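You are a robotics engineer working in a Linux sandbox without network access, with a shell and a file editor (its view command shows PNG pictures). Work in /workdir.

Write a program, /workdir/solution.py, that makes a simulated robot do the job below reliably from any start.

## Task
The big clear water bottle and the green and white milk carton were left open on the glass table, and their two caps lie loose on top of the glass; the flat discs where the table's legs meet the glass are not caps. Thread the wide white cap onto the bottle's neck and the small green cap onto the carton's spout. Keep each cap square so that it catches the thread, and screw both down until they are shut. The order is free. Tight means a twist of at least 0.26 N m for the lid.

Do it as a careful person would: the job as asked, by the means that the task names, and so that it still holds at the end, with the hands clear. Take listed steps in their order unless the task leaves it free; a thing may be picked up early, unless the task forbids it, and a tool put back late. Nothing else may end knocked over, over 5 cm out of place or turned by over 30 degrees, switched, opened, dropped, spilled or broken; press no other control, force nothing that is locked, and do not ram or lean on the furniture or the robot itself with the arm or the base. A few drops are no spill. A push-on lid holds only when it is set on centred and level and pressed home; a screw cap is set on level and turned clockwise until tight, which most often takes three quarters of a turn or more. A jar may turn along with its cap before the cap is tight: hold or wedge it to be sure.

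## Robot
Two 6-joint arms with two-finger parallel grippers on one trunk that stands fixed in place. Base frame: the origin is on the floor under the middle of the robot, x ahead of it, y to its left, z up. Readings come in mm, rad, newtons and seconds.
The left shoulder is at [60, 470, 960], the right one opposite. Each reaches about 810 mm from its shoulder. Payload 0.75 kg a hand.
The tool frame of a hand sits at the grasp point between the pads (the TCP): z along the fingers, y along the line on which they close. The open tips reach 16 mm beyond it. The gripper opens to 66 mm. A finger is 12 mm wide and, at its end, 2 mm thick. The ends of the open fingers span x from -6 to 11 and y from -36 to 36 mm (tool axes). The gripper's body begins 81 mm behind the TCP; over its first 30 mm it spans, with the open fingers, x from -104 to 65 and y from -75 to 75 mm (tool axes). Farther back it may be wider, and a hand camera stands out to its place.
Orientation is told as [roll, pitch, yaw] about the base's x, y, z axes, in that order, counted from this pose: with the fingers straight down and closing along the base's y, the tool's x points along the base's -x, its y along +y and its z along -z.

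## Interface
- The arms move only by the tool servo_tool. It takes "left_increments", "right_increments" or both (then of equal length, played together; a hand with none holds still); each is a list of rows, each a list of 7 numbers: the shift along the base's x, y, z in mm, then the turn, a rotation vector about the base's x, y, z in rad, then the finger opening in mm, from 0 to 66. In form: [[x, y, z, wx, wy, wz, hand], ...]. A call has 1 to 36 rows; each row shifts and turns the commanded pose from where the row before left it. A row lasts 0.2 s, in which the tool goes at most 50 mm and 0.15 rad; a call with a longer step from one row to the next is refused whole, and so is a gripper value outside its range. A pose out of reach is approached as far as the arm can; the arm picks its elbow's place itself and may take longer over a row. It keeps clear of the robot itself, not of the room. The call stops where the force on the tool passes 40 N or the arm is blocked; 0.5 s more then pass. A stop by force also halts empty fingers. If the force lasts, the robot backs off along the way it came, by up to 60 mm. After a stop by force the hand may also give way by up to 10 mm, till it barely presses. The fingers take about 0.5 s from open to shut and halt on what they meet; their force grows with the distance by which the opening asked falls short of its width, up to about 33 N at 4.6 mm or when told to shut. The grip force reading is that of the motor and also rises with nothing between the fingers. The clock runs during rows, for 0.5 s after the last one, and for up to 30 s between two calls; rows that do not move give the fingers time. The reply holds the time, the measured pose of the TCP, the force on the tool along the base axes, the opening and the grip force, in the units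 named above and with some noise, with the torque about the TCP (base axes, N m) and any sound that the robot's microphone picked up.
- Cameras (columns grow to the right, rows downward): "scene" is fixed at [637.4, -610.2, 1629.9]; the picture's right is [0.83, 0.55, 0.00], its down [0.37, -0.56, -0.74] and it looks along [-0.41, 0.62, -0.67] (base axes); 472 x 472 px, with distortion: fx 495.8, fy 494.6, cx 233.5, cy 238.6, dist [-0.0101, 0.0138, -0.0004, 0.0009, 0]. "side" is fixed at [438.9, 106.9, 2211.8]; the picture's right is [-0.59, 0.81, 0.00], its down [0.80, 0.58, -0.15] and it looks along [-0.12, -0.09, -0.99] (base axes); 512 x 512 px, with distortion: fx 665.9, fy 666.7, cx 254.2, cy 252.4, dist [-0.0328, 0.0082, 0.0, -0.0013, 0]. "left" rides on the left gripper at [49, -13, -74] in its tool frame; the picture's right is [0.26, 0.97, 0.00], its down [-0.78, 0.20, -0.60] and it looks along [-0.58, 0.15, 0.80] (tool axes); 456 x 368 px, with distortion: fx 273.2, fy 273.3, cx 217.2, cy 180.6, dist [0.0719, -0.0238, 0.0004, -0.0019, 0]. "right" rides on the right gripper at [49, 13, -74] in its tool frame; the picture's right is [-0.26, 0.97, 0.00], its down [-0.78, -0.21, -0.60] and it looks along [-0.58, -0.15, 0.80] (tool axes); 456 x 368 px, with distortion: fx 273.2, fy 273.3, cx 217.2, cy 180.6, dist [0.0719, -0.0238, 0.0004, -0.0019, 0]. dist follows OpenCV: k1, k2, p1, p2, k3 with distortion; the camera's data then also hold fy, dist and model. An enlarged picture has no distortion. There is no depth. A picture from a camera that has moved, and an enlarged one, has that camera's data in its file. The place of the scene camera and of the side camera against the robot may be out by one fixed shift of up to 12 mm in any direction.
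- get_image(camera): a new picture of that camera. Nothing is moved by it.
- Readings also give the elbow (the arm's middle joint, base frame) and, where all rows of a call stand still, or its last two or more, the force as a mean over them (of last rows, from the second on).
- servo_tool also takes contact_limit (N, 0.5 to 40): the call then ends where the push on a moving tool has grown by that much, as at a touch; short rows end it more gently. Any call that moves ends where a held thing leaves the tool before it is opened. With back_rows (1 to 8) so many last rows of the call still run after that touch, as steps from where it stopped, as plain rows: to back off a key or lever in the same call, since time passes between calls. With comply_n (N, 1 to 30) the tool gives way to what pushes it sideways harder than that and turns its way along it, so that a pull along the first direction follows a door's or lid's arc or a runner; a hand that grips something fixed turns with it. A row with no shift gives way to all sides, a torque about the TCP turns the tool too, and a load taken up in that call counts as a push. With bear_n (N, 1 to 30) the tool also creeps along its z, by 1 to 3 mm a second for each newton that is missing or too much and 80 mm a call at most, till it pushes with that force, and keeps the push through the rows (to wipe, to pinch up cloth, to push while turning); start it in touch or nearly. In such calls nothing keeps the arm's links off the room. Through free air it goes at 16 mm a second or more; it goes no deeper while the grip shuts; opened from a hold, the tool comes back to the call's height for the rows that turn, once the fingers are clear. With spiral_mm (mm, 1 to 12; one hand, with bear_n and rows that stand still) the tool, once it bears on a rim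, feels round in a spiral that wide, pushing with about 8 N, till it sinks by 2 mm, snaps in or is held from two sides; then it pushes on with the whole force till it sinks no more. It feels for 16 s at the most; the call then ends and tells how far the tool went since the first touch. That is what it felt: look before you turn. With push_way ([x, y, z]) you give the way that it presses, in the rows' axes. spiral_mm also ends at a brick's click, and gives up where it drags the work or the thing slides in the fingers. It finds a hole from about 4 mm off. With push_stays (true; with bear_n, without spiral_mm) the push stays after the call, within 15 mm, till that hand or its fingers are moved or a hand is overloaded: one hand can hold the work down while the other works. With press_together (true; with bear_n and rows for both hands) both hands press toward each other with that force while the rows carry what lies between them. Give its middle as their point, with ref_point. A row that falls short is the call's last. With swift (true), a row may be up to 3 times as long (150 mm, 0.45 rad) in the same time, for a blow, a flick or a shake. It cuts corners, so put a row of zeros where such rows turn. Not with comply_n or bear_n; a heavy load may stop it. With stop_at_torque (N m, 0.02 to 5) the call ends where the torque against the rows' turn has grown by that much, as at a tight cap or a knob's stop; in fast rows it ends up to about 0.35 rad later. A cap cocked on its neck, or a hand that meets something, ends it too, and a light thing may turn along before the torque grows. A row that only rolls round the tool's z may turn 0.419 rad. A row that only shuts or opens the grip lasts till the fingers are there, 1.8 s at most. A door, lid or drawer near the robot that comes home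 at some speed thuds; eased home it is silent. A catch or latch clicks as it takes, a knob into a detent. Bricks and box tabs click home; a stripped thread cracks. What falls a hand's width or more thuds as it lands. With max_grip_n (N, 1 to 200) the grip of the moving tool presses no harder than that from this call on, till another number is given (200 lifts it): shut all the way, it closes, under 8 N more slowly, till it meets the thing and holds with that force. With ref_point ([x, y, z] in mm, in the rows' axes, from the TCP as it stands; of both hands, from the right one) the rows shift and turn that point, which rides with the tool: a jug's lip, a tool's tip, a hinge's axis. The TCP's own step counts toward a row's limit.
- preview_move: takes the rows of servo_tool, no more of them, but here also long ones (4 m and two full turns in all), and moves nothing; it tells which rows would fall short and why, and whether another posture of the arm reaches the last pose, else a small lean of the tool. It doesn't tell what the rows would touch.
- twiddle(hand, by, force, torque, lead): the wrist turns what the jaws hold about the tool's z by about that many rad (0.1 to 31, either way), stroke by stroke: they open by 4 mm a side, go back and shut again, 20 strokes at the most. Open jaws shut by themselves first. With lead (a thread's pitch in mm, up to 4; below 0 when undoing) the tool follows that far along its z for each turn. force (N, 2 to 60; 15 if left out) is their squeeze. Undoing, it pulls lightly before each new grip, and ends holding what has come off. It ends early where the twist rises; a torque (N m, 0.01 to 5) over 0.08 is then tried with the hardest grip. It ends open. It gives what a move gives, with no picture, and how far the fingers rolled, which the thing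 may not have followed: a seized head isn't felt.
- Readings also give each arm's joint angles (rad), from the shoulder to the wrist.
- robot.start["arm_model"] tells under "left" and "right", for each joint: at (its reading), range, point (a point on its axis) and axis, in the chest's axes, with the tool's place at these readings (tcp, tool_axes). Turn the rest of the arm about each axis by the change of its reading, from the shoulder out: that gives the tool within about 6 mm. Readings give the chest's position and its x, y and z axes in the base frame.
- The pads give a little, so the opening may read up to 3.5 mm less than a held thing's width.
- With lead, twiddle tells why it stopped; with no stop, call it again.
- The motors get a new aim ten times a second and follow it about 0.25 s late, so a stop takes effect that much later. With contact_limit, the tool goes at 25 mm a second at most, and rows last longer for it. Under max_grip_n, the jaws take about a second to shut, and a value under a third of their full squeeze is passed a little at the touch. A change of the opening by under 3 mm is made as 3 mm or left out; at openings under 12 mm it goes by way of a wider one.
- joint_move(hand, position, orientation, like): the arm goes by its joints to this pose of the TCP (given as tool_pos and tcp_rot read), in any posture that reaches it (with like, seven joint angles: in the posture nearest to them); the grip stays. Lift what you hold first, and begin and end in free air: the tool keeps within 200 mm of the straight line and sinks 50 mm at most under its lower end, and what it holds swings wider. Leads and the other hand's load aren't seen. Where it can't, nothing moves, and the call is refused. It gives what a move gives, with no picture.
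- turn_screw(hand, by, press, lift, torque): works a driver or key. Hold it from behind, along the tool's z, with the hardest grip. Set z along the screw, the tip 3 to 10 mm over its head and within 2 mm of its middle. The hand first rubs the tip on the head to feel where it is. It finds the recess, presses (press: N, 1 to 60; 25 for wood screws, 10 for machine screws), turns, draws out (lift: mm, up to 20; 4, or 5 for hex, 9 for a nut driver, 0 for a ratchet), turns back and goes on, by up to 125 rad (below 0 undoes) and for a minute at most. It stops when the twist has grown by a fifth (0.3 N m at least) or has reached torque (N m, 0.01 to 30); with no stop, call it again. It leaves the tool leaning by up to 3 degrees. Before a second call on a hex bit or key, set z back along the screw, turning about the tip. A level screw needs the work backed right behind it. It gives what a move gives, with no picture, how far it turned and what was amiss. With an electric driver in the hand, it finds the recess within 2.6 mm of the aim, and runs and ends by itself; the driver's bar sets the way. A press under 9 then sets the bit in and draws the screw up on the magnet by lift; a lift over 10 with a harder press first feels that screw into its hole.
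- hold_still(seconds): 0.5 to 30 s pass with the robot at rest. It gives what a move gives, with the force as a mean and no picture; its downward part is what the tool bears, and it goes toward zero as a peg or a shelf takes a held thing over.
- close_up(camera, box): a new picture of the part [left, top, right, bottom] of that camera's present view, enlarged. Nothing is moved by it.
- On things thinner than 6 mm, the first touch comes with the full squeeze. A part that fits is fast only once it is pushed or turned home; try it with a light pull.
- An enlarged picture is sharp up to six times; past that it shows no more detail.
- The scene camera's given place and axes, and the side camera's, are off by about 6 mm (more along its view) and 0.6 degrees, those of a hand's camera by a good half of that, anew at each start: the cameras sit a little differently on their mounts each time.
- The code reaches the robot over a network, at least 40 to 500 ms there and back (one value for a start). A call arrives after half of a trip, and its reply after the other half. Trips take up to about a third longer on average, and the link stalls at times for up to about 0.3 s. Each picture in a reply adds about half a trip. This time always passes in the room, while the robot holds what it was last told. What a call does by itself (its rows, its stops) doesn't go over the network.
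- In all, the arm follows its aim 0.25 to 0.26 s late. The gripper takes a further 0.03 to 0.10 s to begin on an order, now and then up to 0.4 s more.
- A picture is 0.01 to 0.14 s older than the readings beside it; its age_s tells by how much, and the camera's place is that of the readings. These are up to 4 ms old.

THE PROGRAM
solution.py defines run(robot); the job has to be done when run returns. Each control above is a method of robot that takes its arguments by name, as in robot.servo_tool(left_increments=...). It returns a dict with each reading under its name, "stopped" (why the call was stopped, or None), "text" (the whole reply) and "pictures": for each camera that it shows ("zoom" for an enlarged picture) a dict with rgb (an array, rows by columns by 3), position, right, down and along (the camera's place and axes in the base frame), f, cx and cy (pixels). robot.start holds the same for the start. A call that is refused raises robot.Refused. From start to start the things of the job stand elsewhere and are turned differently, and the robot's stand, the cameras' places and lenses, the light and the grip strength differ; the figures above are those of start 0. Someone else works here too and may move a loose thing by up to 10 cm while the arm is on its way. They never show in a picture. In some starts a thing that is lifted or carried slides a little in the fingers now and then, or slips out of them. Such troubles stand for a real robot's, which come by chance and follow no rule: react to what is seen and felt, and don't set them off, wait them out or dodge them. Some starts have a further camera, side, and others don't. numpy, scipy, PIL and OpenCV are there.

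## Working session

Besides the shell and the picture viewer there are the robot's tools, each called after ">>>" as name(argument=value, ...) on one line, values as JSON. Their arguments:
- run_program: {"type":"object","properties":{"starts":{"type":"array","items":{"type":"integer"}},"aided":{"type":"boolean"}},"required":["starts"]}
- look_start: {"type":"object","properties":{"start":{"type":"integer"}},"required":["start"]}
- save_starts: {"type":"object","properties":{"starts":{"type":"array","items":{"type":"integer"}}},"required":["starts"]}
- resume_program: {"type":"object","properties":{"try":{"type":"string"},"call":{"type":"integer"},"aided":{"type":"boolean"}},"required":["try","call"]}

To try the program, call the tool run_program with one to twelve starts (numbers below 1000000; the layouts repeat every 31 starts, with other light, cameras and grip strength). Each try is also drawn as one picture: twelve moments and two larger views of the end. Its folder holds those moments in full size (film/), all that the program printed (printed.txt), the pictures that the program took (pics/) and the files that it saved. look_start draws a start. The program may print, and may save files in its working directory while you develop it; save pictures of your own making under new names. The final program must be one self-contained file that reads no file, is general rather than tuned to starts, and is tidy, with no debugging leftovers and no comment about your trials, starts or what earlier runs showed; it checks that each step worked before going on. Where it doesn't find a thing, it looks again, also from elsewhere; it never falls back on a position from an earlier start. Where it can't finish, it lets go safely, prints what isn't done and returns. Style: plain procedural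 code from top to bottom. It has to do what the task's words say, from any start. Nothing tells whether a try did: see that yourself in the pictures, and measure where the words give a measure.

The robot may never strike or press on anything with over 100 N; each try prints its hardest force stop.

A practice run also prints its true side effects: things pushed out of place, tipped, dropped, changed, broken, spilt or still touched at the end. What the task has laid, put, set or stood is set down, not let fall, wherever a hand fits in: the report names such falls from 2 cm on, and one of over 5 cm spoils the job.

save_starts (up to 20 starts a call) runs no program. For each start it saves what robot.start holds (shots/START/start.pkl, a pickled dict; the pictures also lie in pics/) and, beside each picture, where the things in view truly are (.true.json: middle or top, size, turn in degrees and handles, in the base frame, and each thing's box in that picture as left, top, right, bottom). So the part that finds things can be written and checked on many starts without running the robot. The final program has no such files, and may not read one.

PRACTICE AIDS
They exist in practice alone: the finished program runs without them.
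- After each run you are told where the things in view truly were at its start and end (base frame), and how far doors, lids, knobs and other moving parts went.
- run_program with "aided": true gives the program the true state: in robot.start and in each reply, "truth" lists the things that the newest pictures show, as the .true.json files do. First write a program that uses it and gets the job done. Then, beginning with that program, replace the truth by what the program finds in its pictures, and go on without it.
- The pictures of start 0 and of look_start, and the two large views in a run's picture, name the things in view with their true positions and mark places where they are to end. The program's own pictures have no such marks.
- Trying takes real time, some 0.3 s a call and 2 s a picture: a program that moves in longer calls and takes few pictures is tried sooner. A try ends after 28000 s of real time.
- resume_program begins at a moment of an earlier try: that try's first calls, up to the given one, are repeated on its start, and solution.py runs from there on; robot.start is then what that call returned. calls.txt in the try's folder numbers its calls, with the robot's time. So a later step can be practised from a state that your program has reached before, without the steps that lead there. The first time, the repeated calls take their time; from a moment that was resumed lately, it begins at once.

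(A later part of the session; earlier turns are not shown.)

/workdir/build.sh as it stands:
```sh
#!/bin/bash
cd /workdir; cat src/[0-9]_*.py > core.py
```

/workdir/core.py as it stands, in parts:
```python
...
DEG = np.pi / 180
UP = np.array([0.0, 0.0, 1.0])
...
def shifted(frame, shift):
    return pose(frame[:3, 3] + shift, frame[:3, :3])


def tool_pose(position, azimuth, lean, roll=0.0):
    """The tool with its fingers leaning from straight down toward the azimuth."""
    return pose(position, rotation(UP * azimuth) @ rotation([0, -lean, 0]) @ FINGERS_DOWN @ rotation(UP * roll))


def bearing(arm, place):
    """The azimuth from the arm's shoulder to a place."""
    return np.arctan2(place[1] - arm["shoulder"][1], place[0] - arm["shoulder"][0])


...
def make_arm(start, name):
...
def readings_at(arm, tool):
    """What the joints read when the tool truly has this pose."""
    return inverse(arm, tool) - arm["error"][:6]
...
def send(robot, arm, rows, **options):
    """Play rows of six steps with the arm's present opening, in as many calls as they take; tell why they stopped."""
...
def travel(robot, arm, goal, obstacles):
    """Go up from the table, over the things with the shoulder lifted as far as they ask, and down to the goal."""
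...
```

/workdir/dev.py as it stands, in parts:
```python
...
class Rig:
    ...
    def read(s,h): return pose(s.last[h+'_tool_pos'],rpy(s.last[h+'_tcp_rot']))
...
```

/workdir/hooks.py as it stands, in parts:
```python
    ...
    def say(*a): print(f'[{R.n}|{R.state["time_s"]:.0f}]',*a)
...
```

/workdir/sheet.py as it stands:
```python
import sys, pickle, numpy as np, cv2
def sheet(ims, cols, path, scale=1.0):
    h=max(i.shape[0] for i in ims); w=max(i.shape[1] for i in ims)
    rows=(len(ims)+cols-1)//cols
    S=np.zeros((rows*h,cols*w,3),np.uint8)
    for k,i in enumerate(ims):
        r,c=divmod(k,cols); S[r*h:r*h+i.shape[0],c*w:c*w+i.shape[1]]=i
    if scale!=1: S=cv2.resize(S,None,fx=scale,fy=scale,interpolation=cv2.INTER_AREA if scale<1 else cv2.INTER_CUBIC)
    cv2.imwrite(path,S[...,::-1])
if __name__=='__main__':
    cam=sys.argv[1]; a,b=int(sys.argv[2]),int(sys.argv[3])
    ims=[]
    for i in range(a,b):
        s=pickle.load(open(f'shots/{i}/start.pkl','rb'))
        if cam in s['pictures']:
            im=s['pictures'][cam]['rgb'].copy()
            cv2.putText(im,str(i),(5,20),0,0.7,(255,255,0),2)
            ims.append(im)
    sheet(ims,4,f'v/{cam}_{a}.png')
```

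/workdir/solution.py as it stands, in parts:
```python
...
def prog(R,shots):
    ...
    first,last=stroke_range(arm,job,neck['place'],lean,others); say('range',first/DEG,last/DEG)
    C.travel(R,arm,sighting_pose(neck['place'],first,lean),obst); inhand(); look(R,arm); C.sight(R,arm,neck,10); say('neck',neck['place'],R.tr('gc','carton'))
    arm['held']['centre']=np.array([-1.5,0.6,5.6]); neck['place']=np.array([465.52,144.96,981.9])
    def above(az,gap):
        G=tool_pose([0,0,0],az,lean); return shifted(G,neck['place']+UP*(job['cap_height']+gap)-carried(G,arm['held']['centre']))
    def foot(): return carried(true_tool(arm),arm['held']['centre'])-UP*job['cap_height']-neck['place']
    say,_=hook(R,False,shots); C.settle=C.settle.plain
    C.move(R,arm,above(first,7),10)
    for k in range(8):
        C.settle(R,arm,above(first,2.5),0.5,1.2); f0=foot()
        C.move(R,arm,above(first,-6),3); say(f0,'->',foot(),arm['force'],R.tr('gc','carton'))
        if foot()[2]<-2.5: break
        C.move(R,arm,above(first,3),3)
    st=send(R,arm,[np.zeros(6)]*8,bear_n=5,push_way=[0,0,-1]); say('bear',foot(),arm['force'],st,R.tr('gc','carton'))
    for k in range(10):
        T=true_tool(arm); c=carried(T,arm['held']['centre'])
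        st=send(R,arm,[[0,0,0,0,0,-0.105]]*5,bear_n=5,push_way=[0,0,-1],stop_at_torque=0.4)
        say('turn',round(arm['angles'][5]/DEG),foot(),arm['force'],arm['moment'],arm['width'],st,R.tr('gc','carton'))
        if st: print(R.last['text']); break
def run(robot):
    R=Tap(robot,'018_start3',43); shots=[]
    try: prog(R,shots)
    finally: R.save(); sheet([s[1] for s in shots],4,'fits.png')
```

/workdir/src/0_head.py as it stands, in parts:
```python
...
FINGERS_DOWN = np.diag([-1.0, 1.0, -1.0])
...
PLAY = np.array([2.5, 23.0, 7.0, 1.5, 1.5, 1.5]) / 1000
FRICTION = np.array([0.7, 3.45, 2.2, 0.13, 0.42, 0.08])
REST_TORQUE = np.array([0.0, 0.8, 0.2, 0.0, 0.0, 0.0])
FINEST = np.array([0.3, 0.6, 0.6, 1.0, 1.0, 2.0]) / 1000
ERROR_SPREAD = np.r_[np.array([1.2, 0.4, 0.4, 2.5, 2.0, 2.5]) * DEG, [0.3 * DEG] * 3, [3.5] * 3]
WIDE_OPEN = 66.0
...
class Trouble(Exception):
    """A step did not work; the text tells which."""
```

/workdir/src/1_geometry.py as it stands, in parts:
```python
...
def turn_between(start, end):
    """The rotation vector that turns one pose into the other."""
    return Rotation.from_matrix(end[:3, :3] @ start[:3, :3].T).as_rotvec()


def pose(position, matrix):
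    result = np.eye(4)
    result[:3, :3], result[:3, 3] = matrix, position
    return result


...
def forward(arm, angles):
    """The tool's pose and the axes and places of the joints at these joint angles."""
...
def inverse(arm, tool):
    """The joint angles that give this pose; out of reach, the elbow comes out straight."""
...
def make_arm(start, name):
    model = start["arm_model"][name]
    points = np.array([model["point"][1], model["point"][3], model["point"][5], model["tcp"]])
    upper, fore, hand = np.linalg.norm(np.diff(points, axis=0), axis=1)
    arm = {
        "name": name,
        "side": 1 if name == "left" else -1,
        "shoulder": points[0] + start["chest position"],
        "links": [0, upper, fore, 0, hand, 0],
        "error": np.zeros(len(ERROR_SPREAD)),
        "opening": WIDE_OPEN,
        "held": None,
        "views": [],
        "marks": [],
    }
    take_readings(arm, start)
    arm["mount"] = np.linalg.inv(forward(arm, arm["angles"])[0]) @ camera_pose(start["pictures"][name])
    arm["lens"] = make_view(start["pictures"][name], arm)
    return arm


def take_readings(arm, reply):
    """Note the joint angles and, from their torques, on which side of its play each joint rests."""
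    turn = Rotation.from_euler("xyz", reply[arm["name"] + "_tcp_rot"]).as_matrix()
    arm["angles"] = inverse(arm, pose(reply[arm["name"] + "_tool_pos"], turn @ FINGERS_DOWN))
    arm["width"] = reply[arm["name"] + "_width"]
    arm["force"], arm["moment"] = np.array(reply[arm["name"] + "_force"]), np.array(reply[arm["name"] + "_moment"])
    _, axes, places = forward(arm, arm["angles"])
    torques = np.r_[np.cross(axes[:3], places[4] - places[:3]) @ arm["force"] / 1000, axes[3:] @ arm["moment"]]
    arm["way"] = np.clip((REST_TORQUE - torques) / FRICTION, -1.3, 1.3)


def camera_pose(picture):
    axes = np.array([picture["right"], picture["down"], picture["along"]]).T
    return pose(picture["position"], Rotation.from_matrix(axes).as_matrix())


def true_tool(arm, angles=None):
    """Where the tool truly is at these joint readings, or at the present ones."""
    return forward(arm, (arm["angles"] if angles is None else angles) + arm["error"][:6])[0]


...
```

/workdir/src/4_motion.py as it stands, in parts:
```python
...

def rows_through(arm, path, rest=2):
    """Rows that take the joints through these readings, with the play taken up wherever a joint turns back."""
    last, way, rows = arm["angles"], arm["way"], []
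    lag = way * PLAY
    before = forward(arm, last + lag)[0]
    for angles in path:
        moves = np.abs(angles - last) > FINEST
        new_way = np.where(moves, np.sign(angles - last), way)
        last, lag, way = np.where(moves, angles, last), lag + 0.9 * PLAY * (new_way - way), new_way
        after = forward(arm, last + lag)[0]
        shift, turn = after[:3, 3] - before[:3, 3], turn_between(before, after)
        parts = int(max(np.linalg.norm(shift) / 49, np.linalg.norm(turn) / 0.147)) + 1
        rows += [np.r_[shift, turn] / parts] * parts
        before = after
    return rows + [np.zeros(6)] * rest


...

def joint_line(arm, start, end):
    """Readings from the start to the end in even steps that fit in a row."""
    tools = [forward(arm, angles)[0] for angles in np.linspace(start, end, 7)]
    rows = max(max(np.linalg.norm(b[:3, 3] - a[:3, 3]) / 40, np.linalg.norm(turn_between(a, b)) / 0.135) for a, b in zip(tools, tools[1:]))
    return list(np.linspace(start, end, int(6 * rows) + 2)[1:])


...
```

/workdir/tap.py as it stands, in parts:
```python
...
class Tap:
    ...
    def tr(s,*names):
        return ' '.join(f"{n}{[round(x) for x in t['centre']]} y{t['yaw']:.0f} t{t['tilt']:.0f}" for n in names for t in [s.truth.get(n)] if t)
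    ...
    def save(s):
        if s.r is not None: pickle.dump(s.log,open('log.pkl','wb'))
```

>>> resume_program(try="018_start3", call=43, aided=true)

```text
start 3: the program ran to its end; ended at 120 s after 26 calls; force stops 0; side effects: milk was pushed out of place; milk/cap is still touched; picture: runs/020_start3/film.png
truly, at the start (base frame, mm): big water bottle middle [430.0, 0.0, 894.0], turned -90.0 degrees; milk carton middle [467.0, 146.0, 866.0], turned -35.0 degrees; lid middle [310.0, -130.0, 764.0], turned -90.0 degrees; lid middle [290.0, 100.0, 755.0], turned -90.0 degrees
truly, at the end (base frame, mm): big water bottle middle [430.0, 0.0, 894.0], turned -90.0 degrees; milk carton middle [468.0, 148.0, 866.0], turned -67.0 degrees; lid middle [468.0, 148.0, 981.0], turned -164.0 degrees; lid middle [310.0, -130.0, 764.0], turned -90.0 degrees
-0.2 ]
[34|64] settle True 2 [-0.08  0.2   0.03] [0.49 0.24 0.32]
[35|65] held [ 0.03 -0.    5.73] [ 0.01 -0.01 -1.  ] 26.3 [288.63  95.93 767.03] gc[291, 100, 756] y-90 t0
[36|65] inhand [-1.52  0.62  5.56] [ 0.01  0.   -1.  ] 0.9324324324324325 0.8222222222222222 [0.24 0.34 0.5 ]
[38|67] inhand [-1.5   0.61  5.56] [ 0.01  0.   -1.  ] 0.9305555555555556 0.8 [0.24 0.34 0.5 ]
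[38|67] range 126.28560122340473 -203.71439877659526
[41|76] inhand [-2.2   0.7   6.93] [ 0. -0. -1.] 0.8933333333333333 0.8333333333333334 [0.25 0.38 0.52]
[43|76] measure 983 ok [465.52 144.96 981.77] [-1.03  0.91 -0.16] m0.86 s0.80
[43|76] neck [466.57 144.78 981.89] gc[444, 132, 1056] y101 t3 carton[467, 146, 866] y-35 t0
[53|95] [0.04 0.09 3.34] -> [ 0.02  0.66 -1.16] [ 17.7 -15.   19.2] gc[467, 147, 988] y136 t0 carton[467, 146, 867] y-35 t0
[58|102] [ 0.42 -0.04  1.66] -> [ 0.47 -0.35 -5.21] [ 23.3 -20.    8.9] gc[467, 147, 984] y136 t0 carton[467, 147, 867] y-35 t0
[59|104] bear [-0.7   0.14 -5.64] [ 19.2 -16.7  13.8] None gc[466, 147, 984] y136 t0 carton[466, 147, 866] y-35 t0
[60|105] turn -135 [-0.53  0.9  -5.93] [ 18.2 -15.9  14.3] [0.49 0.74 0.09] 26.3 None gc[466, 147, 984] y106 t0 carton[466, 147, 866] y-35 t0
[61|107] turn -104 [ 0.25  1.   -6.5 ] [11.4 -9.2 11.6] [0.68 0.75 0.1 ] 26.3 None gc[467, 147, 983] y76 t1 carton[467, 147, 866] y-36 t0
[62|109] turn -74 [-0.85  3.49 -6.43] [-22.8  15.6  -4.5] [ 0.38 -0.08  0.13] 26.3 None gc[465, 149, 983] y47 t2 carton[467, 148, 867] y-35 t1
[63|110] turn -43 [ 1.65  1.06 -8.02] [-17.3  12.1   5.8] [ 0.31 -0.14  0.14] 26.6 None gc[467, 147, 983] y17 t1 carton[467, 147, 867] y-35 t0
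[64|112] turn -13 [ 2.6   0.   -8.73] [-17.7  14.9  11.9] [-0.12 -0.21  0.06] 26.6 None gc[468, 146, 982] y-15 t0 carton[468, 146, 866] y-35 t0
[65|114] turn 17 [ 2.47 -0.61 -9.17] [-17.8  14.7  12. ] [-0.47 -0.06  0.08] 26.6 None gc[468, 146, 982] y-45 t0 carton[468, 146, 866] y-35 t0
[66|115] turn 46 [  2.4   -1.24 -10.01] [ 6.9 -2.7 27.1] [0.05 0.69 0.06] 26.5 None gc[468, 146, 982] y-76 t0 carton[468, 146, 866] y-35 t0
[67|117] turn 76 [  2.1   -1.61 -10.73] [ 17.4 -13.7  31.4] [0.1  0.76 0.04] 26.3 None gc[468, 146, 981] y-106 t0 carton[468, 146, 866] y-35 t0
[68|118] turn 104 [  0.46  -1.77 -10.93] [ 16.  -14.3  25.9] [0.27 0.65 0.34] 26.3 None gc[467, 146, 981] y-134 t0 carton[467, 146, 866] y-40 t0
[69|120] turn 134 [  1.06  -0.09 -11.01] [ 18.8 -16.   20.5] [0.16 0.53 0.29] 26.1 None gc[468, 148, 981] y-164 t0 carton[468, 148, 866] y-67 t0
```

```bash
cd /workdir; tail -5 runs/020_start3/calls.txt; python - <<'E'
s=open('solution.py').read()
s=s.replace("for k in range(10):","for k in range(8):")
s=s.replace("def run(robot):\n    R=Tap(robot,'018_start3',43); shots=[]","""    for bear,n in [(10,9),(15,4),(20,4),(25,4),(3,3)]:
        st=send(R,arm,[np.zeros(6)]*6,bear_n=bear,push_way=[0,0,-1]); say('bear',bear,foot(),arm['force'],arm['moment'],st)
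        for k in range(n):
            st=send(R,arm,[[0,0,0,0,0,-0.035]]*2,bear_n=bear,push_way=[0,0,-1])
            say('turn',round(arm['angles'][5]/DEG,1),foot(),arm['force'],arm['moment'],arm['width'],st,R.tr('gc','carton'),[l for l in R.last['text'].split('\\n') if 'sound' in l])
def run(robot):
    R=Tap(robot,'020_start3',67); shots=[]""")
open('solution.py','w').write(s)
E
```

```text
65 113.5 s servo_tool
66 115.2 s servo_tool
67 116.8 s servo_tool
68 118.4 s servo_tool
69 120.0 s servo_tool
```

>>> resume_program(try="020_start3", call=67, aided=true)

```text
start 3: the program ran to its end; ended at 158 s after 29 calls; force stops 3, the hardest at 40 N; side effects: milk was pushed out of place; milk is still touched; milk/cap is still touched; picture: runs/021_start3/film.png
truly, at the start (base frame, mm): big water bottle middle [430.0, 0.0, 894.0], turned -90.0 degrees; milk carton middle [467.0, 146.0, 866.0], turned -35.0 degrees; lid middle [310.0, -130.0, 764.0], turned -90.0 degrees; lid middle [290.0, 100.0, 755.0], turned -90.0 degrees
truly, at the end (base frame, mm): big water bottle middle [430.0, 0.0, 894.0], turned -90.0 degrees; milk carton middle [476.0, 151.0, 866.0], turned -97.0 degrees; lid middle [477.0, 151.0, 980.0], turned 164.0 degrees; lid middle [310.0, -130.0, 764.0], turned -90.0 degrees
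8, 146, 866] y-48 t0 []
[81|139] turn 122.9 [  2.78  -1.65 -11.65] [ 15.9 -13.3  24.4] [0.31 0.72 0.36] 26.1 None gc[468, 146, 981] y-150 t0 carton[468, 146, 866] y-50 t0 []
[82|140] turn 127.3 [  2.5   -1.87 -11.75] [10.4 -8.3 22.9] [0.43 0.42 0.36] 26.3 None gc[468, 145, 981] y-154 t0 carton[468, 145, 866] y-54 t0 []
[83|142] bear 20 [  2.67  -2.11 -12.36] [11.9 -9.5 27.1] [0.37 0.54 0.1 ] None
[84|143] turn 131.6 [  2.42  -2.45 -12.35] [-0.2  0.  20.7] [0.17 0.45 0.19] 26.3 None gc[468, 145, 981] y-158 t0 carton[468, 145, 866] y-58 t0 []
[85|144] turn 135.4 [  3.14  -3.58 -12.78] [ 1.6 -0.5  6.8] [ 0.21  0.19 -0.01] 26.3 stopped in row 2 (left hand): the force on the tool passed its limit at 40 N (the readings are from after the stop); the commanded pose is now the measured one gc[469, 144, 981] y-162 t0 carton[469, 144, 866] y-62 t0 []
[86|145] turn 138.7 [  3.58  -3.36 -13.17] [ 16.3 -13.1  19.3] [0.87 0.59 0.26] 26.3 None gc[470, 144, 980] y-165 t1 carton[470, 144, 866] y-65 t0 []
[87|146] turn 142.7 [  3.81  -2.91 -13.48] [-0.1 -1.3 15.5] [0.68 0.41 0.25] 26.5 None gc[470, 144, 980] y-169 t0 carton[470, 144, 866] y-69 t0 []
[88|148] bear 25 [  5.93  -3.55 -14.02] [12.8 -9.5 33.8] [0.83 0.75 0.17] None
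[89|149] turn 147.2 [  6.21  -2.3  -14.29] [-8.1  7.6 21.4] [ 0.36 -0.12  0.21] 26.5 None gc[472, 145, 980] y-173 t0 carton[472, 146, 865] y-74 t0 []
[90|150] turn 150.4 [  9.35   0.28 -13.54] [-4.2  4.5  1.6] [ 0.13 -0.28  0.02] 26.5 stopped in row 2 (left hand): the force on the tool passed its limit at 40 N (the readings are from after the stop); the commanded pose is now the measured one gc[476, 147, 980] y-176 t1 carton[474, 147, 866] y-77 t1 []
[91|152] turn 154.1 [ 11.15   0.93 -13.52] [15.  -9.5 19.4] [0.99 0.46 0.14] 26.5 None gc[477, 148, 980] y180 t1 carton[475, 148, 866] y-81 t1 []
[92|153] turn 158.2 [ 11.67   1.3  -13.43] [12.  -6.6 24.5] [1.06 0.39 0.13] 26.5 None gc[478, 149, 980] y176 t1 carton[476, 149, 866] y-85 t1 []
[93|155] bear 3 [ 11.14   1.39 -13.4 ] [10.7 -6.7 21.8] [1.04 0.43 0.09] None
[94|156] turn 162.8 [ 10.05   3.12 -13.49] [-17.   13.2   0.3] [ 0.55 -0.69  0.15] 26.5 None gc[477, 150, 980] y172 t1 carton[475, 150, 866] y-89 t1 []
[95|157] turn 166.8 [  9.93   3.15 -13.86] [-4.4  4.8 12. ] [0.94 0.06 0.16] 26.5 None gc[477, 150, 980] y168 t1 carton[475, 150, 866] y-93 t1 []
[96|158] turn 171.3 [ 10.74   3.79 -13.45] [-6.2  6.7 10.5] [ 0.85 -0.19  0.15] 26.5 None gc[477, 151, 980] y164 t1 carton[476, 151, 866] y-97 t1 []
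```

```bash
cd /workdir; tail -31 runs/021_start3/printed.txt
```

```text
[66|115] turn 46 [  2.4   -1.24 -10.01] [ 6.9 -2.7 27.1] [0.05 0.69 0.06] 26.5 None gc[468, 146, 982] y-76 t0 carton[468, 146, 866] y-35 t0
[67|117] turn 76 [  2.1   -1.61 -10.73] [ 17.4 -13.7  31.4] [0.1  0.76 0.04] 26.3 None gc[468, 146, 981] y-106 t0 carton[468, 146, 866] y-35 t0
[68|124] bear 10 [  2.42  -1.34 -10.59] [-1.9  3.1  0.3] [-0.19 -0.08  0.01] stopped in row 6 (left hand): the force on the tool passed its limit at 40 N (the readings are from after the stop); the commanded pose is now the measured one
[69|126] turn 79.8 [  2.23  -1.37 -10.78] [ 6.1 -5.5 11.1] [0.21 0.29 0.12] 26.3 None gc[468, 146, 981] y-108 t0 carton[468, 146, 866] y-35 t0 []
[70|127] turn 83.7 [  2.18  -1.23 -11.  ] [ 16.4 -13.9  21. ] [0.56 0.69 0.14] 26.1 None gc[468, 146, 981] y-112 t0 carton[468, 146, 866] y-35 t0 []
[71|128] turn 87.3 [  2.08  -1.11 -11.  ] [-8.6  6.8  4.7] [0.03 0.12 0.2 ] 25.9 None gc[468, 146, 981] y-116 t1 carton[468, 146, 866] y-35 t0 []
[72|129] turn 91.1 [  2.63  -1.14 -11.5 ] [ 14.6 -13.1  24.4] [0.38 0.68 0.18] 25.9 None gc[468, 146, 981] y-120 t0 carton[468, 146, 866] y-36 t0 []
[73|130] turn 95.1 [  2.63  -1.1  -11.62] [ 13.5 -11.4  21.4] [0.32 0.7  0.25] 25.9 None gc[468, 146, 981] y-123 t0 carton[468, 146, 866] y-37 t0 []
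[74|131] turn 99.0 [  2.53  -0.96 -11.61] [ 7.3 -5.4 16. ] [0.23 0.52 0.29] 25.9 None gc[468, 146, 981] y-127 t0 carton[468, 146, 866] y-37 t0 []
[75|132] turn 102.9 [  2.54  -1.01 -11.71] [ 13.5 -11.   20.9] [0.36 0.67 0.31] 26.1 None gc[468, 146, 981] y-131 t0 carton[468, 146, 866] y-39 t0 []
[76|133] turn 107.1 [  2.23  -1.17 -11.68] [ 6.  -5.5 17. ] [0.19 0.4  0.32] 26.1 None gc[468, 146, 981] y-135 t0 carton[468, 146, 866] y-42 t0 []
[77|134] turn 111.2 [  2.66  -1.39 -11.82] [ 15.8 -13.   23.1] [0.33 0.72 0.33] 26.1 None gc[468, 146, 981] y-139 t0 carton[468, 146, 866] y-46 t0 []
[78|136] bear 15 [  2.88  -1.61 -11.41] [ 15.8 -12.4  23.3] [0.31 0.67 0.27] None
[79|137] turn 114.9 [  2.91  -1.68 -11.46] [ 15.7 -12.4  25.6] [0.24 0.73 0.3 ] 26.1 None gc[468, 146, 981] y-142 t0 carton[468, 146, 866] y-48 t0 []
[80|138] turn 119.1 [  2.84  -1.7  -11.59] [ 15.7 -13.   24.8] [0.31 0.75 0.3 ] 26.1 None gc[468, 146, 981] y-146 t0 carton[468, 146, 866] y-48 t0 []
[81|139] turn 122.9 [  2.78  -1.65 -11.65] [ 15.9 -13.3  24.4] [0.31 0.72 0.36] 26.1 None gc[468, 146, 981] y-150 t0 carton[468, 146, 866] y-50 t0 []
[82|140] turn 127.3 [  2.5   -1.87 -11.75] [10.4 -8.3 22.9] [0.43 0.42 0.36] 26.3 None gc[468, 145, 981] y-154 t0 carton[468, 145, 866] y-54 t0 []
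[83|142] bear 20 [  2.67  -2.11 -12.36] [11.9 -9.5 27.1] [0.37 0.54 0.1 ] None
[84|143] turn 131.6 [  2.42  -2.45 -12.35] [-0.2  0.  20.7] [0.17 0.45 0.19] 26.3 None gc[468, 145, 981] y-158 t0 carton[468, 145, 866] y-58 t0 []
[85|144] turn 135.4 [  3.14  -3.58 -12.78] [ 1.6 -0.5  6.8] [ 0.21  0.19 -0.01] 26.3 stopped in row 2 (left hand): the force on the tool passed its limit at 40 N (the readings are from after the stop); the commanded pose is now the measured one gc[469, 144, 981] y-162 t0 carton[469, 144, 866] y-62 t0 []
[86|145] turn 138.7 [  3.58  -3.36 -13.17] [ 16.3 -13.1  19.3] [0.87 0.59 0.26] 26.3 None gc[470, 144, 980] y-165 t1 carton[470, 144, 866] y-65 t0 []
[87|146] turn 142.7 [  3.81  -2.91 -13.48] [-0.1 -1.3 15.5] [0.68 0.41 0.25] 26.5 None gc[470, 144, 980] y-169 t0 carton[470, 144, 866] y-69 t0 []
[88|148] bear 25 [  5.93  -3.55 -14.02] [12.8 -9.5 33.8] [0.83 0.75 0.17] None
[89|149] turn 147.2 [  6.21  -2.3  -14.29] [-8.1  7.6 21.4] [ 0.36 -0.12  0.21] 26.5 None gc[472, 145, 980] y-173 t0 carton[472, 146, 865] y-74 t0 []
[90|150] turn 150.4 [  9.35   0.28 -13.54] [-4.2  4.5  1.6] [ 0.13 -0.28  0.02] 26.5 stopped in row 2 (left hand): the force on the tool passed its limit at 40 N (the readings are from after the stop); the commanded pose is now the measured one gc[476, 147, 980] y-176 t1 carton[474, 147, 866] y-77 t1 []
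[91|152] turn 154.1 [ 11.15   0.93 -13.52] [15.  -9.5 19.4] [0.99 0.46 0.14] 26.5 None gc[477, 148, 980] y180 t1 carton[475, 148, 866] y-81 t1 []
[92|153] turn 158.2 [ 11.67   1.3  -13.43] [12.  -6.6 24.5] [1.06 0.39 0.13] 26.5 None gc[478, 149, 980] y176 t1 carton[476, 149, 866] y-85 t1 []
[93|155] bear 3 [ 11.14   1.39 -13.4 ] [10.7 -6.7 21.8] [1.04 0.43 0.09] None
[94|156] turn 162.8 [ 10.05   3.12 -13.49] [-17.   13.2   0.3] [ 0.55 -0.69  0.15] 26.5 None gc[477, 150, 980] y172 t1 carton[475, 150, 866] y-89 t1 []
[95|157] turn 166.8 [  9.93   3.15 -13.86] [-4.4  4.8 12. ] [0.94 0.06 0.16] 26.5 None gc[477, 150, 980] y168 t1 carton[475, 150, 866] y-93 t1 []
[96|158] turn 171.3 [ 10.74   3.79 -13.45] [-6.2  6.7 10.5] [ 0.85 -0.19  0.15] 26.5 None gc[477, 151, 980] y164 t1 carton[476, 151, 866] y-97 t1 []
```

```bash
cd /workdir; python - <<'E'
p='src/1_geometry.py'; s=open(p).read()
a=s.index('def take_readings'); b=s.index('def camera_pose')
s=s[:a]+'''def take_readings(arm, reply):
    """Note the joint angles, the grip, and from the motors' torques how far each joint trails its command."""
    name = arm["name"]
    turn = Rotation.from_euler("xyz", reply[name + "_tcp_rot"]).as_matrix()
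    arm["angles"] = inverse(arm, pose(reply[name + "_tool_pos"], turn @ FINGERS_DOWN))
    arm["width"], arm["force"], arm["moment"] = (np.array(reply[name + key]) for key in ("_width", "_force", "_moment"))
    _, axes, places = forward(arm, arm["angles"])
    torques = np.r_[np.cross(axes[:3], places[4] - places[:3]) @ arm["force"] / 1000, axes[3:] @ arm["moment"]]
    arm["lag"] = PLAY * (REST_TORQUE - torques) / FRICTION


'''+s[b:]
s=s.replace('''        "held": None,
''','''        "press": 0.0,
        "held": None,
''')
open(p,'w').write(s)
p='src/4_motion.py'; s=open(p).read()
a=s.index('def rows_through'); b=s.index('def joint_line')
s=s[:a]+'''def pressing_lag(arm, angles, press):
    """How far the joints' commands must lead for the tool to press straight down with this force."""
    tool, axes, places = forward(arm, angles)
    return PLAY / FRICTION * -np.cross(axes, tool[:3, 3] - places)[:, 2] * press / 1000


def rows_through(arm, path, press=0.0, rest=2):
    """Rows that take the joints through these readings, with the play taken up wherever a joint turns back."""
    last, rows = arm["angles"], []
    way = np.clip((arm["lag"] - pressing_lag(arm, last, arm["press"])) / PLAY, -1, 1)
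    before = forward(arm, last + arm["lag"])[0]
    finest = FINEST_PRESSING if press else FINEST
    if press:
        way[1:3] = 0.9
    for angles in path:
        moves = np.abs(angles - last) > finest
        last, way = np.where(moves, angles, last), np.where(moves, 0.9 * np.sign(angles - last), way)
        after = forward(arm, last + PLAY * way + pressing_lag(arm, last, press))[0]
        shift, turn = after[:3, 3] - before[:3, 3], turn_between(before, after)
        parts = int(max(np.linalg.norm(shift) / 49, np.linalg.norm(turn) / 0.147)) + 1
        rows += [np.r_[shift, turn] / parts] * parts
        before = after
    arm["press"] = press
    return rows + [np.zeros(6)] * rest


def follow(robot, arm, path, press=0.0, rest=2):
    stopped = send(robot, arm, rows_through(arm, path, press, rest))
    if stopped:
        raise Trouble(f"the {arm['name']} arm was stopped: {stopped}")


'''+s[b:]
open(p,'w').write(s)
p='src/0_head.py'; s=open(p).read()
s=s.replace('''ERROR_SPREAD =''','''FINEST_PRESSING = np.array([0.3, 6.0, 3.0, 1.0, 1.0, 2.0]) / 1000
ERROR_SPREAD =''')
open(p,'w').write(s)
s=open('solution.py').read()
a=s.index("    st=send(R,arm,[np.zeros(6)]*8,bear_n=5"); b=s.index("def run(robot)")
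s=s[:a]+'''    def show(tag,st):
        T=forward(arm,arm['angles'])[0]; U=true_tool(arm)
        say(tag,'%.1f'%(arm['angles'][5]/DEG),foot(),'tilt',U[:2,2]/DEG,arm['force'],'t6 %.2f'%(-arm['moment']@T[:3,2]),arm['moment'],arm['width'],(st or '')[:30],R.tr('gc','carton'),[l for l in R.last['text'].split('\\n') if 'sound' in l] or '')
    def turn(a,press,n,rest=1):
        q=arm['angles'].copy(); path=[q+np.eye(6)[5]*a*DEG*(k+1)/n for k in range(n)]
        show(press,send(R,arm,rows_through(arm,path,press,rest)))
    turn(0,5,1,3)
    for k in range(8): turn(30,5,4)
    turn(0,12,1); turn(0,20,1)
    for k in range(14): turn(5,20,2)
    turn(0,0,1)
'''+s[b:].replace("'020_start3',67","'020_start3',58")
open('solution.py','w').write(s)
E
./build.sh
```

```text
(no output)
```

>>> resume_program(try="020_start3", call=58, aided=true)

```text
start 3: the program ran to its end; ended at 143 s after 26 calls; force stops 12, the hardest at 40 N; side effects: milk is still touched; milk/cap is still touched; picture: runs/022_start3/film.png
truly, at the start (base frame, mm): big water bottle middle [430.0, 0.0, 894.0], turned -90.0 degrees; milk carton middle [467.0, 146.0, 866.0], turned -35.0 degrees; lid middle [310.0, -130.0, 764.0], turned -90.0 degrees; lid middle [290.0, 100.0, 755.0], turned -90.0 degrees
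truly, at the end (base frame, mm): big water bottle middle [430.0, 0.0, 894.0], turned -90.0 degrees; milk carton middle [460.0, 151.0, 867.0], turned -54.0 degrees; lid middle [459.0, 151.0, 981.0], turned -146.0 degrees; lid middle [310.0, -130.0, 764.0], turned -90.0 degrees
ton[459, 151, 867] y-52 t0 
[72|128] 20 86.1 [-5.55  3.06 -9.42] tilt [-8.97 -3.62] [-4.7  4.5 -2.1] t6 -0.08 [-0.14 -0.08 -0.06] 26.5 stopped in row 3 (left hand):  gc[460, 150, 981] y-117 t0 carton[459, 151, 867] y-52 t0 
[73|129] 20 87.9 [-6.41  3.52 -9.44] tilt [-9.12 -3.89] [-5.7  4.8 -2.4] t6 -0.13 [-0.39 -0.06 -0.08] 26.3 stopped in row 3 (left hand):  gc[459, 151, 981] y-119 t0 carton[459, 151, 867] y-52 t0 
[74|130] 20 89.8 [-6.96  4.06 -9.57] tilt [-9.15 -4.26] [-0.1  0.6  0.9] t6 -0.08 [-0.01  0.33 -0.09] 26.3 stopped in row 3 (left hand):  gc[458, 151, 981] y-121 t0 carton[459, 151, 867] y-52 t0 
[75|131] 20 91.6 [-6.49  3.86 -9.85] tilt [-9.04 -4.39] [ 0.3 -1.2  0.4] t6 -0.08 [ 0.1   0.27 -0.1 ] 26.3 stopped in row 3 (left hand):  gc[459, 151, 981] y-123 t0 carton[459, 151, 867] y-52 t0 
[76|132] 20 93.8 [-6.02  3.72 -9.76] tilt [-9.08 -4.85] [0.2 0.7 0.9] t6 -0.12 [-0.01  0.06 -0.12] 26.3 stopped in row 4 (left hand):  gc[459, 151, 981] y-125 t0 carton[459, 151, 866] y-52 t0 
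[77|133] 20 96.3 [-6.19  3.71 -9.97] tilt [-9.31 -5.13] [ 4.5 -1.7  4. ] t6 -0.14 [ 0.19  0.23 -0.18] 26.3 stopped in row 3 (left hand):  gc[459, 151, 981] y-127 t0 carton[459, 151, 866] y-51 t0 
[78|134] 20 98.1 [ -6.23   3.99 -10.05] tilt [-9.22 -5.32] [0.6 1.  0.8] t6 -0.15 [ 0.03  0.18 -0.16] 26.1 stopped in row 3 (left hand):  gc[459, 151, 981] y-129 t0 carton[459, 151, 866] y-51 t0 
[79|136] 20 99.8 [ -6.34   4.02 -10.43] tilt [-9.25 -5.9 ] [-16.   11.4  -8.6] t6 -0.08 [-0.45 -0.33  0.  ] 25.9 stopped in row 3 (left hand):  gc[459, 151, 981] y-131 t0 carton[459, 151, 866] y-50 t0 
[80|138] 20 103.6 [ -6.64   4.33 -10.6 ] tilt [-9.7 -6.2] [0.8 0.4 2.7] t6 -0.00 [ 0.12  0.16 -0.03] 25.9 stopped in row 4 (left hand):  gc[459, 151, 981] y-134 t0 carton[459, 151, 867] y-50 t0 
[81|139] 20 106.9 [ -7.01   4.02 -10.87] tilt [-9.93 -6.66] [1.  0.  0.3] t6 -0.10 [ 0.1   0.22 -0.13] 25.7 stopped in row 3 (left hand):  gc[458, 151, 981] y-137 t0 carton[458, 151, 866] y-51 t0 
[82|141] 20 110.8 [ -5.41   4.01 -11.25] tilt [-10.52  -6.77] [-11.2   7.7  26.1] t6 0.29 [-0.08 -0.18  0.32] 25.7  gc[460, 151, 981] y-141 t0 carton[460, 151, 866] y-51 t0 
[83|142] 20 115.5 [ -6.13   4.11 -11.54] tilt [-10.68  -6.61] [-5.1  2.7 17.1] t6 0.22 [0.01 0.12 0.21] 25.7  gc[459, 151, 981] y-146 t0 carton[459, 151, 866] y-54 t0 
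[84|143] 0 115.9 [ -5.93   4.22 -11.19] tilt [-10.46  -6.54] [ 2.9 -1.2 -5. ] t6 0.07 [0.25 0.44 0.  ] 25.7  gc[459, 151, 981] y-146 t0 carton[459, 151, 867] y-54 t0
```

```bash
cd /workdir; tail -28 runs/022_start3/printed.txt
```

```text
[53|95] [0.04 0.09 3.34] -> [ 0.02  0.66 -1.16] [ 17.7 -15.   19.2] gc[467, 147, 988] y136 t0 carton[467, 146, 867] y-35 t0
[58|102] [ 0.42 -0.04  1.66] -> [ 0.47 -0.35 -5.21] [ 23.3 -20.    8.9] gc[467, 147, 984] y136 t0 carton[467, 147, 867] y-35 t0
[59|108] 5 -165.2 [-0.33 -0.07 -5.54] tilt [-0.11  0.04] [-0.2  0.5 11.3] t6 -0.01 [-0.32 -0.18 -0.03] 26.3  gc[466, 147, 984] y136 t0 carton[466, 147, 867] y-35 t0 
[60|110] 5 -135.1 [ 0.74  1.66 -5.75] tilt [-0.78 -0.75] [-13.3  12.   -0.1] t6 0.07 [-0.01 -0.76  0.05] 26.3  gc[467, 148, 984] y106 t1 carton[467, 148, 867] y-35 t0 
[61|112] 5 -104.9 [ 0.21  1.3  -6.22] tilt [-1.55 -1.06] [-9.8  6.6  5.6] t6 0.05 [-0.19 -0.7   0.03] 26.3  gc[467, 147, 983] y76 t0 carton[466, 147, 867] y-35 t0 
[62|113] 5 -74.3 [ 0.03  2.07 -6.55] tilt [-2.7  -1.46] [ 4.2 -5.1 13.5] t6 0.08 [0.4  0.12 0.08] 26.3  gc[466, 148, 983] y46 t0 carton[466, 148, 867] y-36 t0 
[63|115] 5 -44.4 [ 1.14  4.8  -6.45] tilt [-3.46 -1.64] [-20.5  15.3  -2. ] t6 0.10 [ 0.27 -0.53  0.09] 26.3  gc[467, 151, 983] y16 t2 carton[466, 149, 867] y-37 t1 
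[64|117] 5 -14.2 [ 2.59  6.57 -6.84] tilt [-4.23 -1.7 ] [-14.5  12.3   2.2] t6 0.10 [ 0.27 -0.76  0.08] 26.3  gc[468, 153, 983] y-14 t2 carton[466, 150, 867] y-39 t2 
[65|118] 5 16.0 [ 2.6   8.32 -7.16] tilt [-5.15 -1.93] [-5.3  6.   6.3] t6 0.11 [ 0.44 -0.46  0.09] 26.3  gc[468, 155, 983] y-44 t3 carton[464, 152, 867] y-47 t2 
[66|120] 5 46.1 [ 2.67  8.61 -7.32] tilt [-6.11 -2.18] [-20.5  15.1  -2.7] t6 0.08 [-0.12 -1.03  0.09] 26.3  gc[468, 156, 983] y-74 t3 carton[463, 152, 868] y-50 t3 
[67|122] 5 76.4 [-0.7   7.03 -8.07] tilt [-7.21 -2.77] [-16.8  13.4   2.1] t6 0.06 [-0.32 -0.88  0.1 ] 26.5  gc[465, 154, 982] y-105 t2 carton[462, 152, 867] y-52 t2 
[68|123] 12 76.8 [-1.63  6.11 -8.3 ] tilt [-7.48 -2.92] [-5.9  3.1 13.8] t6 -0.03 [-0.48 -0.62  0.02] 26.5  gc[463, 154, 982] y-106 t2 carton[461, 152, 867] y-52 t2 
[69|124] 20 76.8 [-2.53  5.17 -8.24] tilt [-7.59 -3.17] [-0.6  0.9  1.2] t6 -0.05 [ 0.    0.02 -0.05] 26.5 stopped in row 2 (left hand):  gc[463, 152, 982] y-106 t2 carton[461, 151, 867] y-52 t1 
[70|125] 20 79.3 [-5.63  2.6  -9.16] tilt [-8.08 -3.72] [ 1.2 -1.8  2.6] t6 -0.06 [ 0.12  0.09 -0.07] 26.5 stopped in row 3 (left hand):  gc[460, 150, 982] y-110 t0 carton[459, 150, 867] y-52 t0 
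[71|126] 20 84.1 [-5.4   2.88 -9.55] tilt [-8.98 -3.48] [-23.4  17.8  16.3] t6 0.01 [-0.38 -0.48  0.07] 26.5  gc[460, 150, 981] y-115 t0 carton[459, 151, 867] y-52 t0 
[72|128] 20 86.1 [-5.55  3.06 -9.42] tilt [-8.97 -3.62] [-4.7  4.5 -2.1] t6 -0.08 [-0.14 -0.08 -0.06] 26.5 stopped in row 3 (left hand):  gc[460, 150, 981] y-117 t0 carton[459, 151, 867] y-52 t0 
[73|129] 20 87.9 [-6.41  3.52 -9.44] tilt [-9.12 -3.89] [-5.7  4.8 -2.4] t6 -0.13 [-0.39 -0.06 -0.08] 26.3 stopped in row 3 (left hand):  gc[459, 151, 981] y-119 t0 carton[459, 151, 867] y-52 t0 
[74|130] 20 89.8 [-6.96  4.06 -9.57] tilt [-9.15 -4.26] [-0.1  0.6  0.9] t6 -0.08 [-0.01  0.33 -0.09] 26.3 stopped in row 3 (left hand):  gc[458, 151, 981] y-121 t0 carton[459, 151, 867] y-52 t0 
[75|131] 20 91.6 [-6.49  3.86 -9.85] tilt [-9.04 -4.39] [ 0.3 -1.2  0.4] t6 -0.08 [ 0.1   0.27 -0.1 ] 26.3 stopped in row 3 (left hand):  gc[459, 151, 981] y-123 t0 carton[459, 151, 867] y-52 t0 
[76|132] 20 93.8 [-6.02  3.72 -9.76] tilt [-9.08 -4.85] [0.2 0.7 0.9] t6 -0.12 [-0.01  0.06 -0.12] 26.3 stopped in row 4 (left hand):  gc[459, 151, 981] y-125 t0 carton[459, 151, 866] y-52 t0 
[77|133] 20 96.3 [-6.19  3.71 -9.97] tilt [-9.31 -5.13] [ 4.5 -1.7  4. ] t6 -0.14 [ 0.19  0.23 -0.18] 26.3 stopped in row 3 (left hand):  gc[459, 151, 981] y-127 t0 carton[459, 151, 866] y-51 t0 
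[78|134] 20 98.1 [ -6.23   3.99 -10.05] tilt [-9.22 -5.32] [0.6 1.  0.8] t6 -0.15 [ 0.03  0.18 -0.16] 26.1 stopped in row 3 (left hand):  gc[459, 151, 981] y-129 t0 carton[459, 151, 866] y-51 t0 
[79|136] 20 99.8 [ -6.34   4.02 -10.43] tilt [-9.25 -5.9 ] [-16.   11.4  -8.6] t6 -0.08 [-0.45 -0.33  0.  ] 25.9 stopped in row 3 (left hand):  gc[459, 151, 981] y-131 t0 carton[459, 151, 866] y-50 t0 
[80|138] 20 103.6 [ -6.64   4.33 -10.6 ] tilt [-9.7 -6.2] [0.8 0.4 2.7] t6 -0.00 [ 0.12  0.16 -0.03] 25.9 stopped in row 4 (left hand):  gc[459, 151, 981] y-134 t0 carton[459, 151, 867] y-50 t0 
[81|139] 20 106.9 [ -7.01   4.02 -10.87] tilt [-9.93 -6.66] [1.  0.  0.3] t6 -0.10 [ 0.1   0.22 -0.13] 25.7 stopped in row 3 (left hand):  gc[458, 151, 981] y-137 t0 carton[458, 151, 866] y-51 t0 
[82|141] 20 110.8 [ -5.41   4.01 -11.25] tilt [-10.52  -6.77] [-11.2   7.7  26.1] t6 0.29 [-0.08 -0.18  0.32] 25.7  gc[460, 151, 981] y-141 t0 carton[460, 151, 866] y-51 t0 
[83|142] 20 115.5 [ -6.13   4.11 -11.54] tilt [-10.68  -6.61] [-5.1  2.7 17.1] t6 0.22 [0.01 0.12 0.21] 25.7  gc[459, 151, 981] y-146 t0 carton[459, 151, 866] y-54 t0 
[84|143] 0 115.9 [ -5.93   4.22 -11.19] tilt [-10.46  -6.54] [ 2.9 -1.2 -5. ] t6 0.07 [0.25 0.44 0.  ] 25.7  gc[459, 151, 981] y-146 t0 carton[459, 151, 867] y-54 t0 
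```

```bash
cd /workdir; cp solution.py old/e_press1.py; cat > solution.py <<'E'
import sys; sys.path.insert(0,'/workdir')
from tap import *
import core as C
from core import *
def prog(R):
    np.set_printoptions(precision=1,suppress=True,linewidth=200)
    arm=make_arm(R.start,'left'); P=np.array([380,300,790.]); G=tool_pose(P,bearing(arm,P),0); arm['opening']=0
    travel(R,arm,G,[]); c=readings_at(arm,G); eul=Rotation.from_matrix(G[:3,:3]@FINGERS_DOWN.T).as_euler('xyz')
    take_readings(arm,R.joint_move(hand='left',position=[float(x) for x in P],orientation=[float(x) for x in eul])); W=[]
    def go(n,tag):
        nonlocal c
        A,B=forward(arm,c)[0],forward(arm,n)[0]; st=send(R,arm,[np.r_[B[:3,3]-A[:3,3],turn_between(A,B)]/2]*2+[np.zeros(6)]*2); c=n
        T,ax,pl=forward(arm,arm['angles']); F,M=arm['force'],arm['moment']
        t1=np.r_[np.cross(ax[:3],pl[4]-pl[:3])@F/1000,ax[3:]@M]; t2=np.cross(ax,T[:3,3]-pl)@F/1000+ax@M
        print(tag,T[:3,3],(c-arm['angles'])*1000,F,M*10,'|',t2,st or ''); W.append((tag,c.copy(),arm['angles'].copy(),F,M))
        if st: raise Trouble(st)
    for k in range(1,6): go(readings_at(arm,shifted(G,-UP*5*k)),'z')
    for k in range(7): go(c+np.eye(6)[1]*0.012,'j2')
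    for k in range(6): go(c+np.eye(6)[2]*0.005,'j3')
    for k in range(6): go(c-np.eye(6)[2]*0.005,'j3')
    for j in (4,3,0):
        for s in (1,1,1,-1,-1,-1,-1,-1,-1,1,1,1): go(c+np.eye(6)[j]*0.005*s,f'j{j+1}')
    for k in range(7): go(c-np.eye(6)[1]*0.02,'j2')
    pickle.dump(W,open('w.pkl','wb'))
def run(robot):
    R=Tap(robot)
    try: prog(R)
    finally: R.save()
E
```

```text
(no output)
```

>>> run_program(starts=[3])

```text
start 3: the program crashed; ended at 21 s after 13 calls; force stops 1, the hardest at 40 N; side effects: dining table is still touched; picture: runs/023_start3/film.png
truly, at the start (base frame, mm): big water bottle middle [430.0, 0.0, 894.0], turned -90.0 degrees; milk carton middle [467.0, 146.0, 866.0], turned -35.0 degrees; lid middle [310.0, -130.0, 764.0], turned -90.0 degrees; lid middle [290.0, 100.0, 755.0], turned -90.0 degrees
truly, at the end (base frame, mm): big water bottle middle [430.0, 0.0, 894.0], turned -90.0 degrees; milk carton middle [467.0, 146.0, 866.0], turned -35.0 degrees; lid middle [290.0, 100.0, 755.0], turned -90.0 degrees; lid middle [310.0, -130.0, 764.0], turned -90.0 degrees
z [374.5 302.1 782.1] [  0.9  -0.2 -14.9   3.1   3.1  -3.3] [-9.2  4.   5.1] [2.2 3.7 0.2] | [-0.3  0.4  3.8 -0.1  2.4 -0. ] 
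z [375.3 301.8 777.7] [  0.6   0.3 -12.8   3.2   2.5  -3.6] [-7.6  3.6  6.2] [2.2 3.9 0.3] | [-0.1 -0.2  3.  -0.1  2.1 -0. ] 
z [376.3 301.1 773.1] [  1.    0.7 -11.7   3.2   6.   -3.3] [-2.2  0.4  5.1] [1.9 4.1 0.3] | [-0.2 -1.   0.5 -0.1  0.9 -0. ] 
z [376.8 301.4 769.3] [ -0.4   3.2 -10.3   3.3   2.   -4.8] [-3.2  1.2  6.6] [ 1.9  4.  -0.2] | [-0.2 -1.3  0.7 -0.   1.1  0. ] 
z [377.  301.2 765.8] [-0.1  6.7 -9.1  3.3 -2.6 -4.6] [-4.8  2.7 11.7] [1.1 3.7 0.9] | [ 0.1 -2.8  0.7 -0.1  1.5 -0.1] 
j2 [377.2 301.2 765.7] [ 0.7 16.4 -5.1 -0.  -8.4 -1.1] [-15.5   7.6  20.3] [-2.9 -3.2  0.3] | [-0.2 -4.4  3.6 -0.2  3.1 -0. ] 
j2 [377.2 301.3 765.6] [-0.6 28.2 -5.3  3.3 -8.  -5. ] [-8.1  3.7 27.1] [ 1.6  2.4 -0.5] | [-0.2 -7.7 -0.6 -0.   2.1  0. ] 
j2 [377.3 301.2 765.6] [-0.5 40.  -4.7  3.3 -8.3 -4.9] [-15.9   9.3  32.3] [-2.9 -2.8  0.7] | [ 0.3 -8.4  2.  -0.   3.4 -0.1] 
j2 [376.6 300.  765.7] [  3.3  51.5  -3.3   3.3 -11.3  -3.1] [ 2.1 -3.   1.4] [1.  3.8 0.8] | [-0.5 -0.8 -1.3 -0.3 -0.3 -0.1] stopped in row 3 (left hand): the force on the tool passed its limit at 40 N (the readings are from after the stop); the commanded pose is now the measured one
Traceback (most recent call last):
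  File "solution.py", line 27, in run
    try: prog(R)
         ~~~~^^^
  File "solution.py", line 18, in prog
    for k in range(7): go(c+np.eye(6)[1]*0.012,'j2')
                       ~~^^^^^^^^^^^^^^^^^^^^^^^^^^^
  File "solution.py", line 16, in go
    if st: raise Trouble(st)
           ^^^^^^^^^^^^^^^^^
core.Trouble: stopped in row 3 (left hand): the force on the tool passed its limit at 40 N (the readings are from after the stop); the commanded pose is now the measured one
```

```bash
cd /workdir; cat runs/023_start3/printed.txt | cut -c1-190 | head -52
```

```text
z [374.5 302.1 782.1] [  0.9  -0.2 -14.9   3.1   3.1  -3.3] [-9.2  4.   5.1] [2.2 3.7 0.2] | [-0.3  0.4  3.8 -0.1  2.4 -0. ] 
z [375.3 301.8 777.7] [  0.6   0.3 -12.8   3.2   2.5  -3.6] [-7.6  3.6  6.2] [2.2 3.9 0.3] | [-0.1 -0.2  3.  -0.1  2.1 -0. ] 
z [376.3 301.1 773.1] [  1.    0.7 -11.7   3.2   6.   -3.3] [-2.2  0.4  5.1] [1.9 4.1 0.3] | [-0.2 -1.   0.5 -0.1  0.9 -0. ] 
z [376.8 301.4 769.3] [ -0.4   3.2 -10.3   3.3   2.   -4.8] [-3.2  1.2  6.6] [ 1.9  4.  -0.2] | [-0.2 -1.3  0.7 -0.   1.1  0. ] 
z [377.  301.2 765.8] [-0.1  6.7 -9.1  3.3 -2.6 -4.6] [-4.8  2.7 11.7] [1.1 3.7 0.9] | [ 0.1 -2.8  0.7 -0.1  1.5 -0.1] 
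j2 [377.2 301.2 765.7] [ 0.7 16.4 -5.1 -0.  -8.4 -1.1] [-15.5   7.6  20.3] [-2.9 -3.2  0.3] | [-0.2 -4.4  3.6 -0.2  3.1 -0. ] 
j2 [377.2 301.3 765.6] [-0.6 28.2 -5.3  3.3 -8.  -5. ] [-8.1  3.7 27.1] [ 1.6  2.4 -0.5] | [-0.2 -7.7 -0.6 -0.   2.1  0. ] 
j2 [377.3 301.2 765.6] [-0.5 40.  -4.7  3.3 -8.3 -4.9] [-15.9   9.3  32.3] [-2.9 -2.8  0.7] | [ 0.3 -8.4  2.  -0.   3.4 -0.1] 
j2 [376.6 300.  765.7] [  3.3  51.5  -3.3   3.3 -11.3  -3.1] [ 2.1 -3.   1.4] [1.  3.8 0.8] | [-0.5 -0.8 -1.3 -0.3 -0.3 -0.1] stopped in row 3 (left hand): the force on the tool passed its l
Traceback (most recent call last):
  File "solution.py", line 27, in run
    try: prog(R)
         ~~~~^^^
  File "solution.py", line 18, in prog
    for k in range(7): go(c+np.eye(6)[1]*0.012,'j2')
                       ~~^^^^^^^^^^^^^^^^^^^^^^^^^^^
  File "solution.py", line 16, in go
    if st: raise Trouble(st)
           ^^^^^^^^^^^^^^^^^
core.Trouble: stopped in row 3 (left hand): the force on the tool passed its limit at 40 N (the readings are from after the stop); the commanded pose is now the measured one
```

```bash
cd /workdir; python - <<'E'
s=open('old/e_press1.py').read()
a=s.index("    def turn(a,press"); b=s.index("def run(robot)")
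s=s[:a]+'''    c=arm['angles']+arm['lag']; q0=arm['angles'].copy(); print(arm['lag']*1000,q0,forward(arm,q0)[2]-arm['shoulder'])
    def go(d,tag,n=2):
        nonlocal c
        rows=[]
        for k in range(n):
            A,B=forward(arm,c)[0],forward(arm,c+d/n)[0]; rows.append(np.r_[B[:3,3]-A[:3,3],turn_between(A,B)]); c=c+d/n
        st=send(R,arm,rows+[np.zeros(6)]*2); show(tag,st); print('        dq',(arm['angles']-q0)*1000,'lag',(c-arm['angles'])*1000,'est',arm['lag']*1000)
        if st: raise Trouble(st)
    E=np.eye(6)
    go(E[1]*0.02,'j2');go(E[1]*0.02,'j2')
    for k in range(8): go(E[5]*30*DEG,'j6',4)
    for k in range(4): go(E[1]*0.012,'j2')
    for k in range(12): go(E[5]*5*DEG,'j6',2)
'''+s[b:]
open('solution.py','w').write(s)
E
```

```text
(no output)
```

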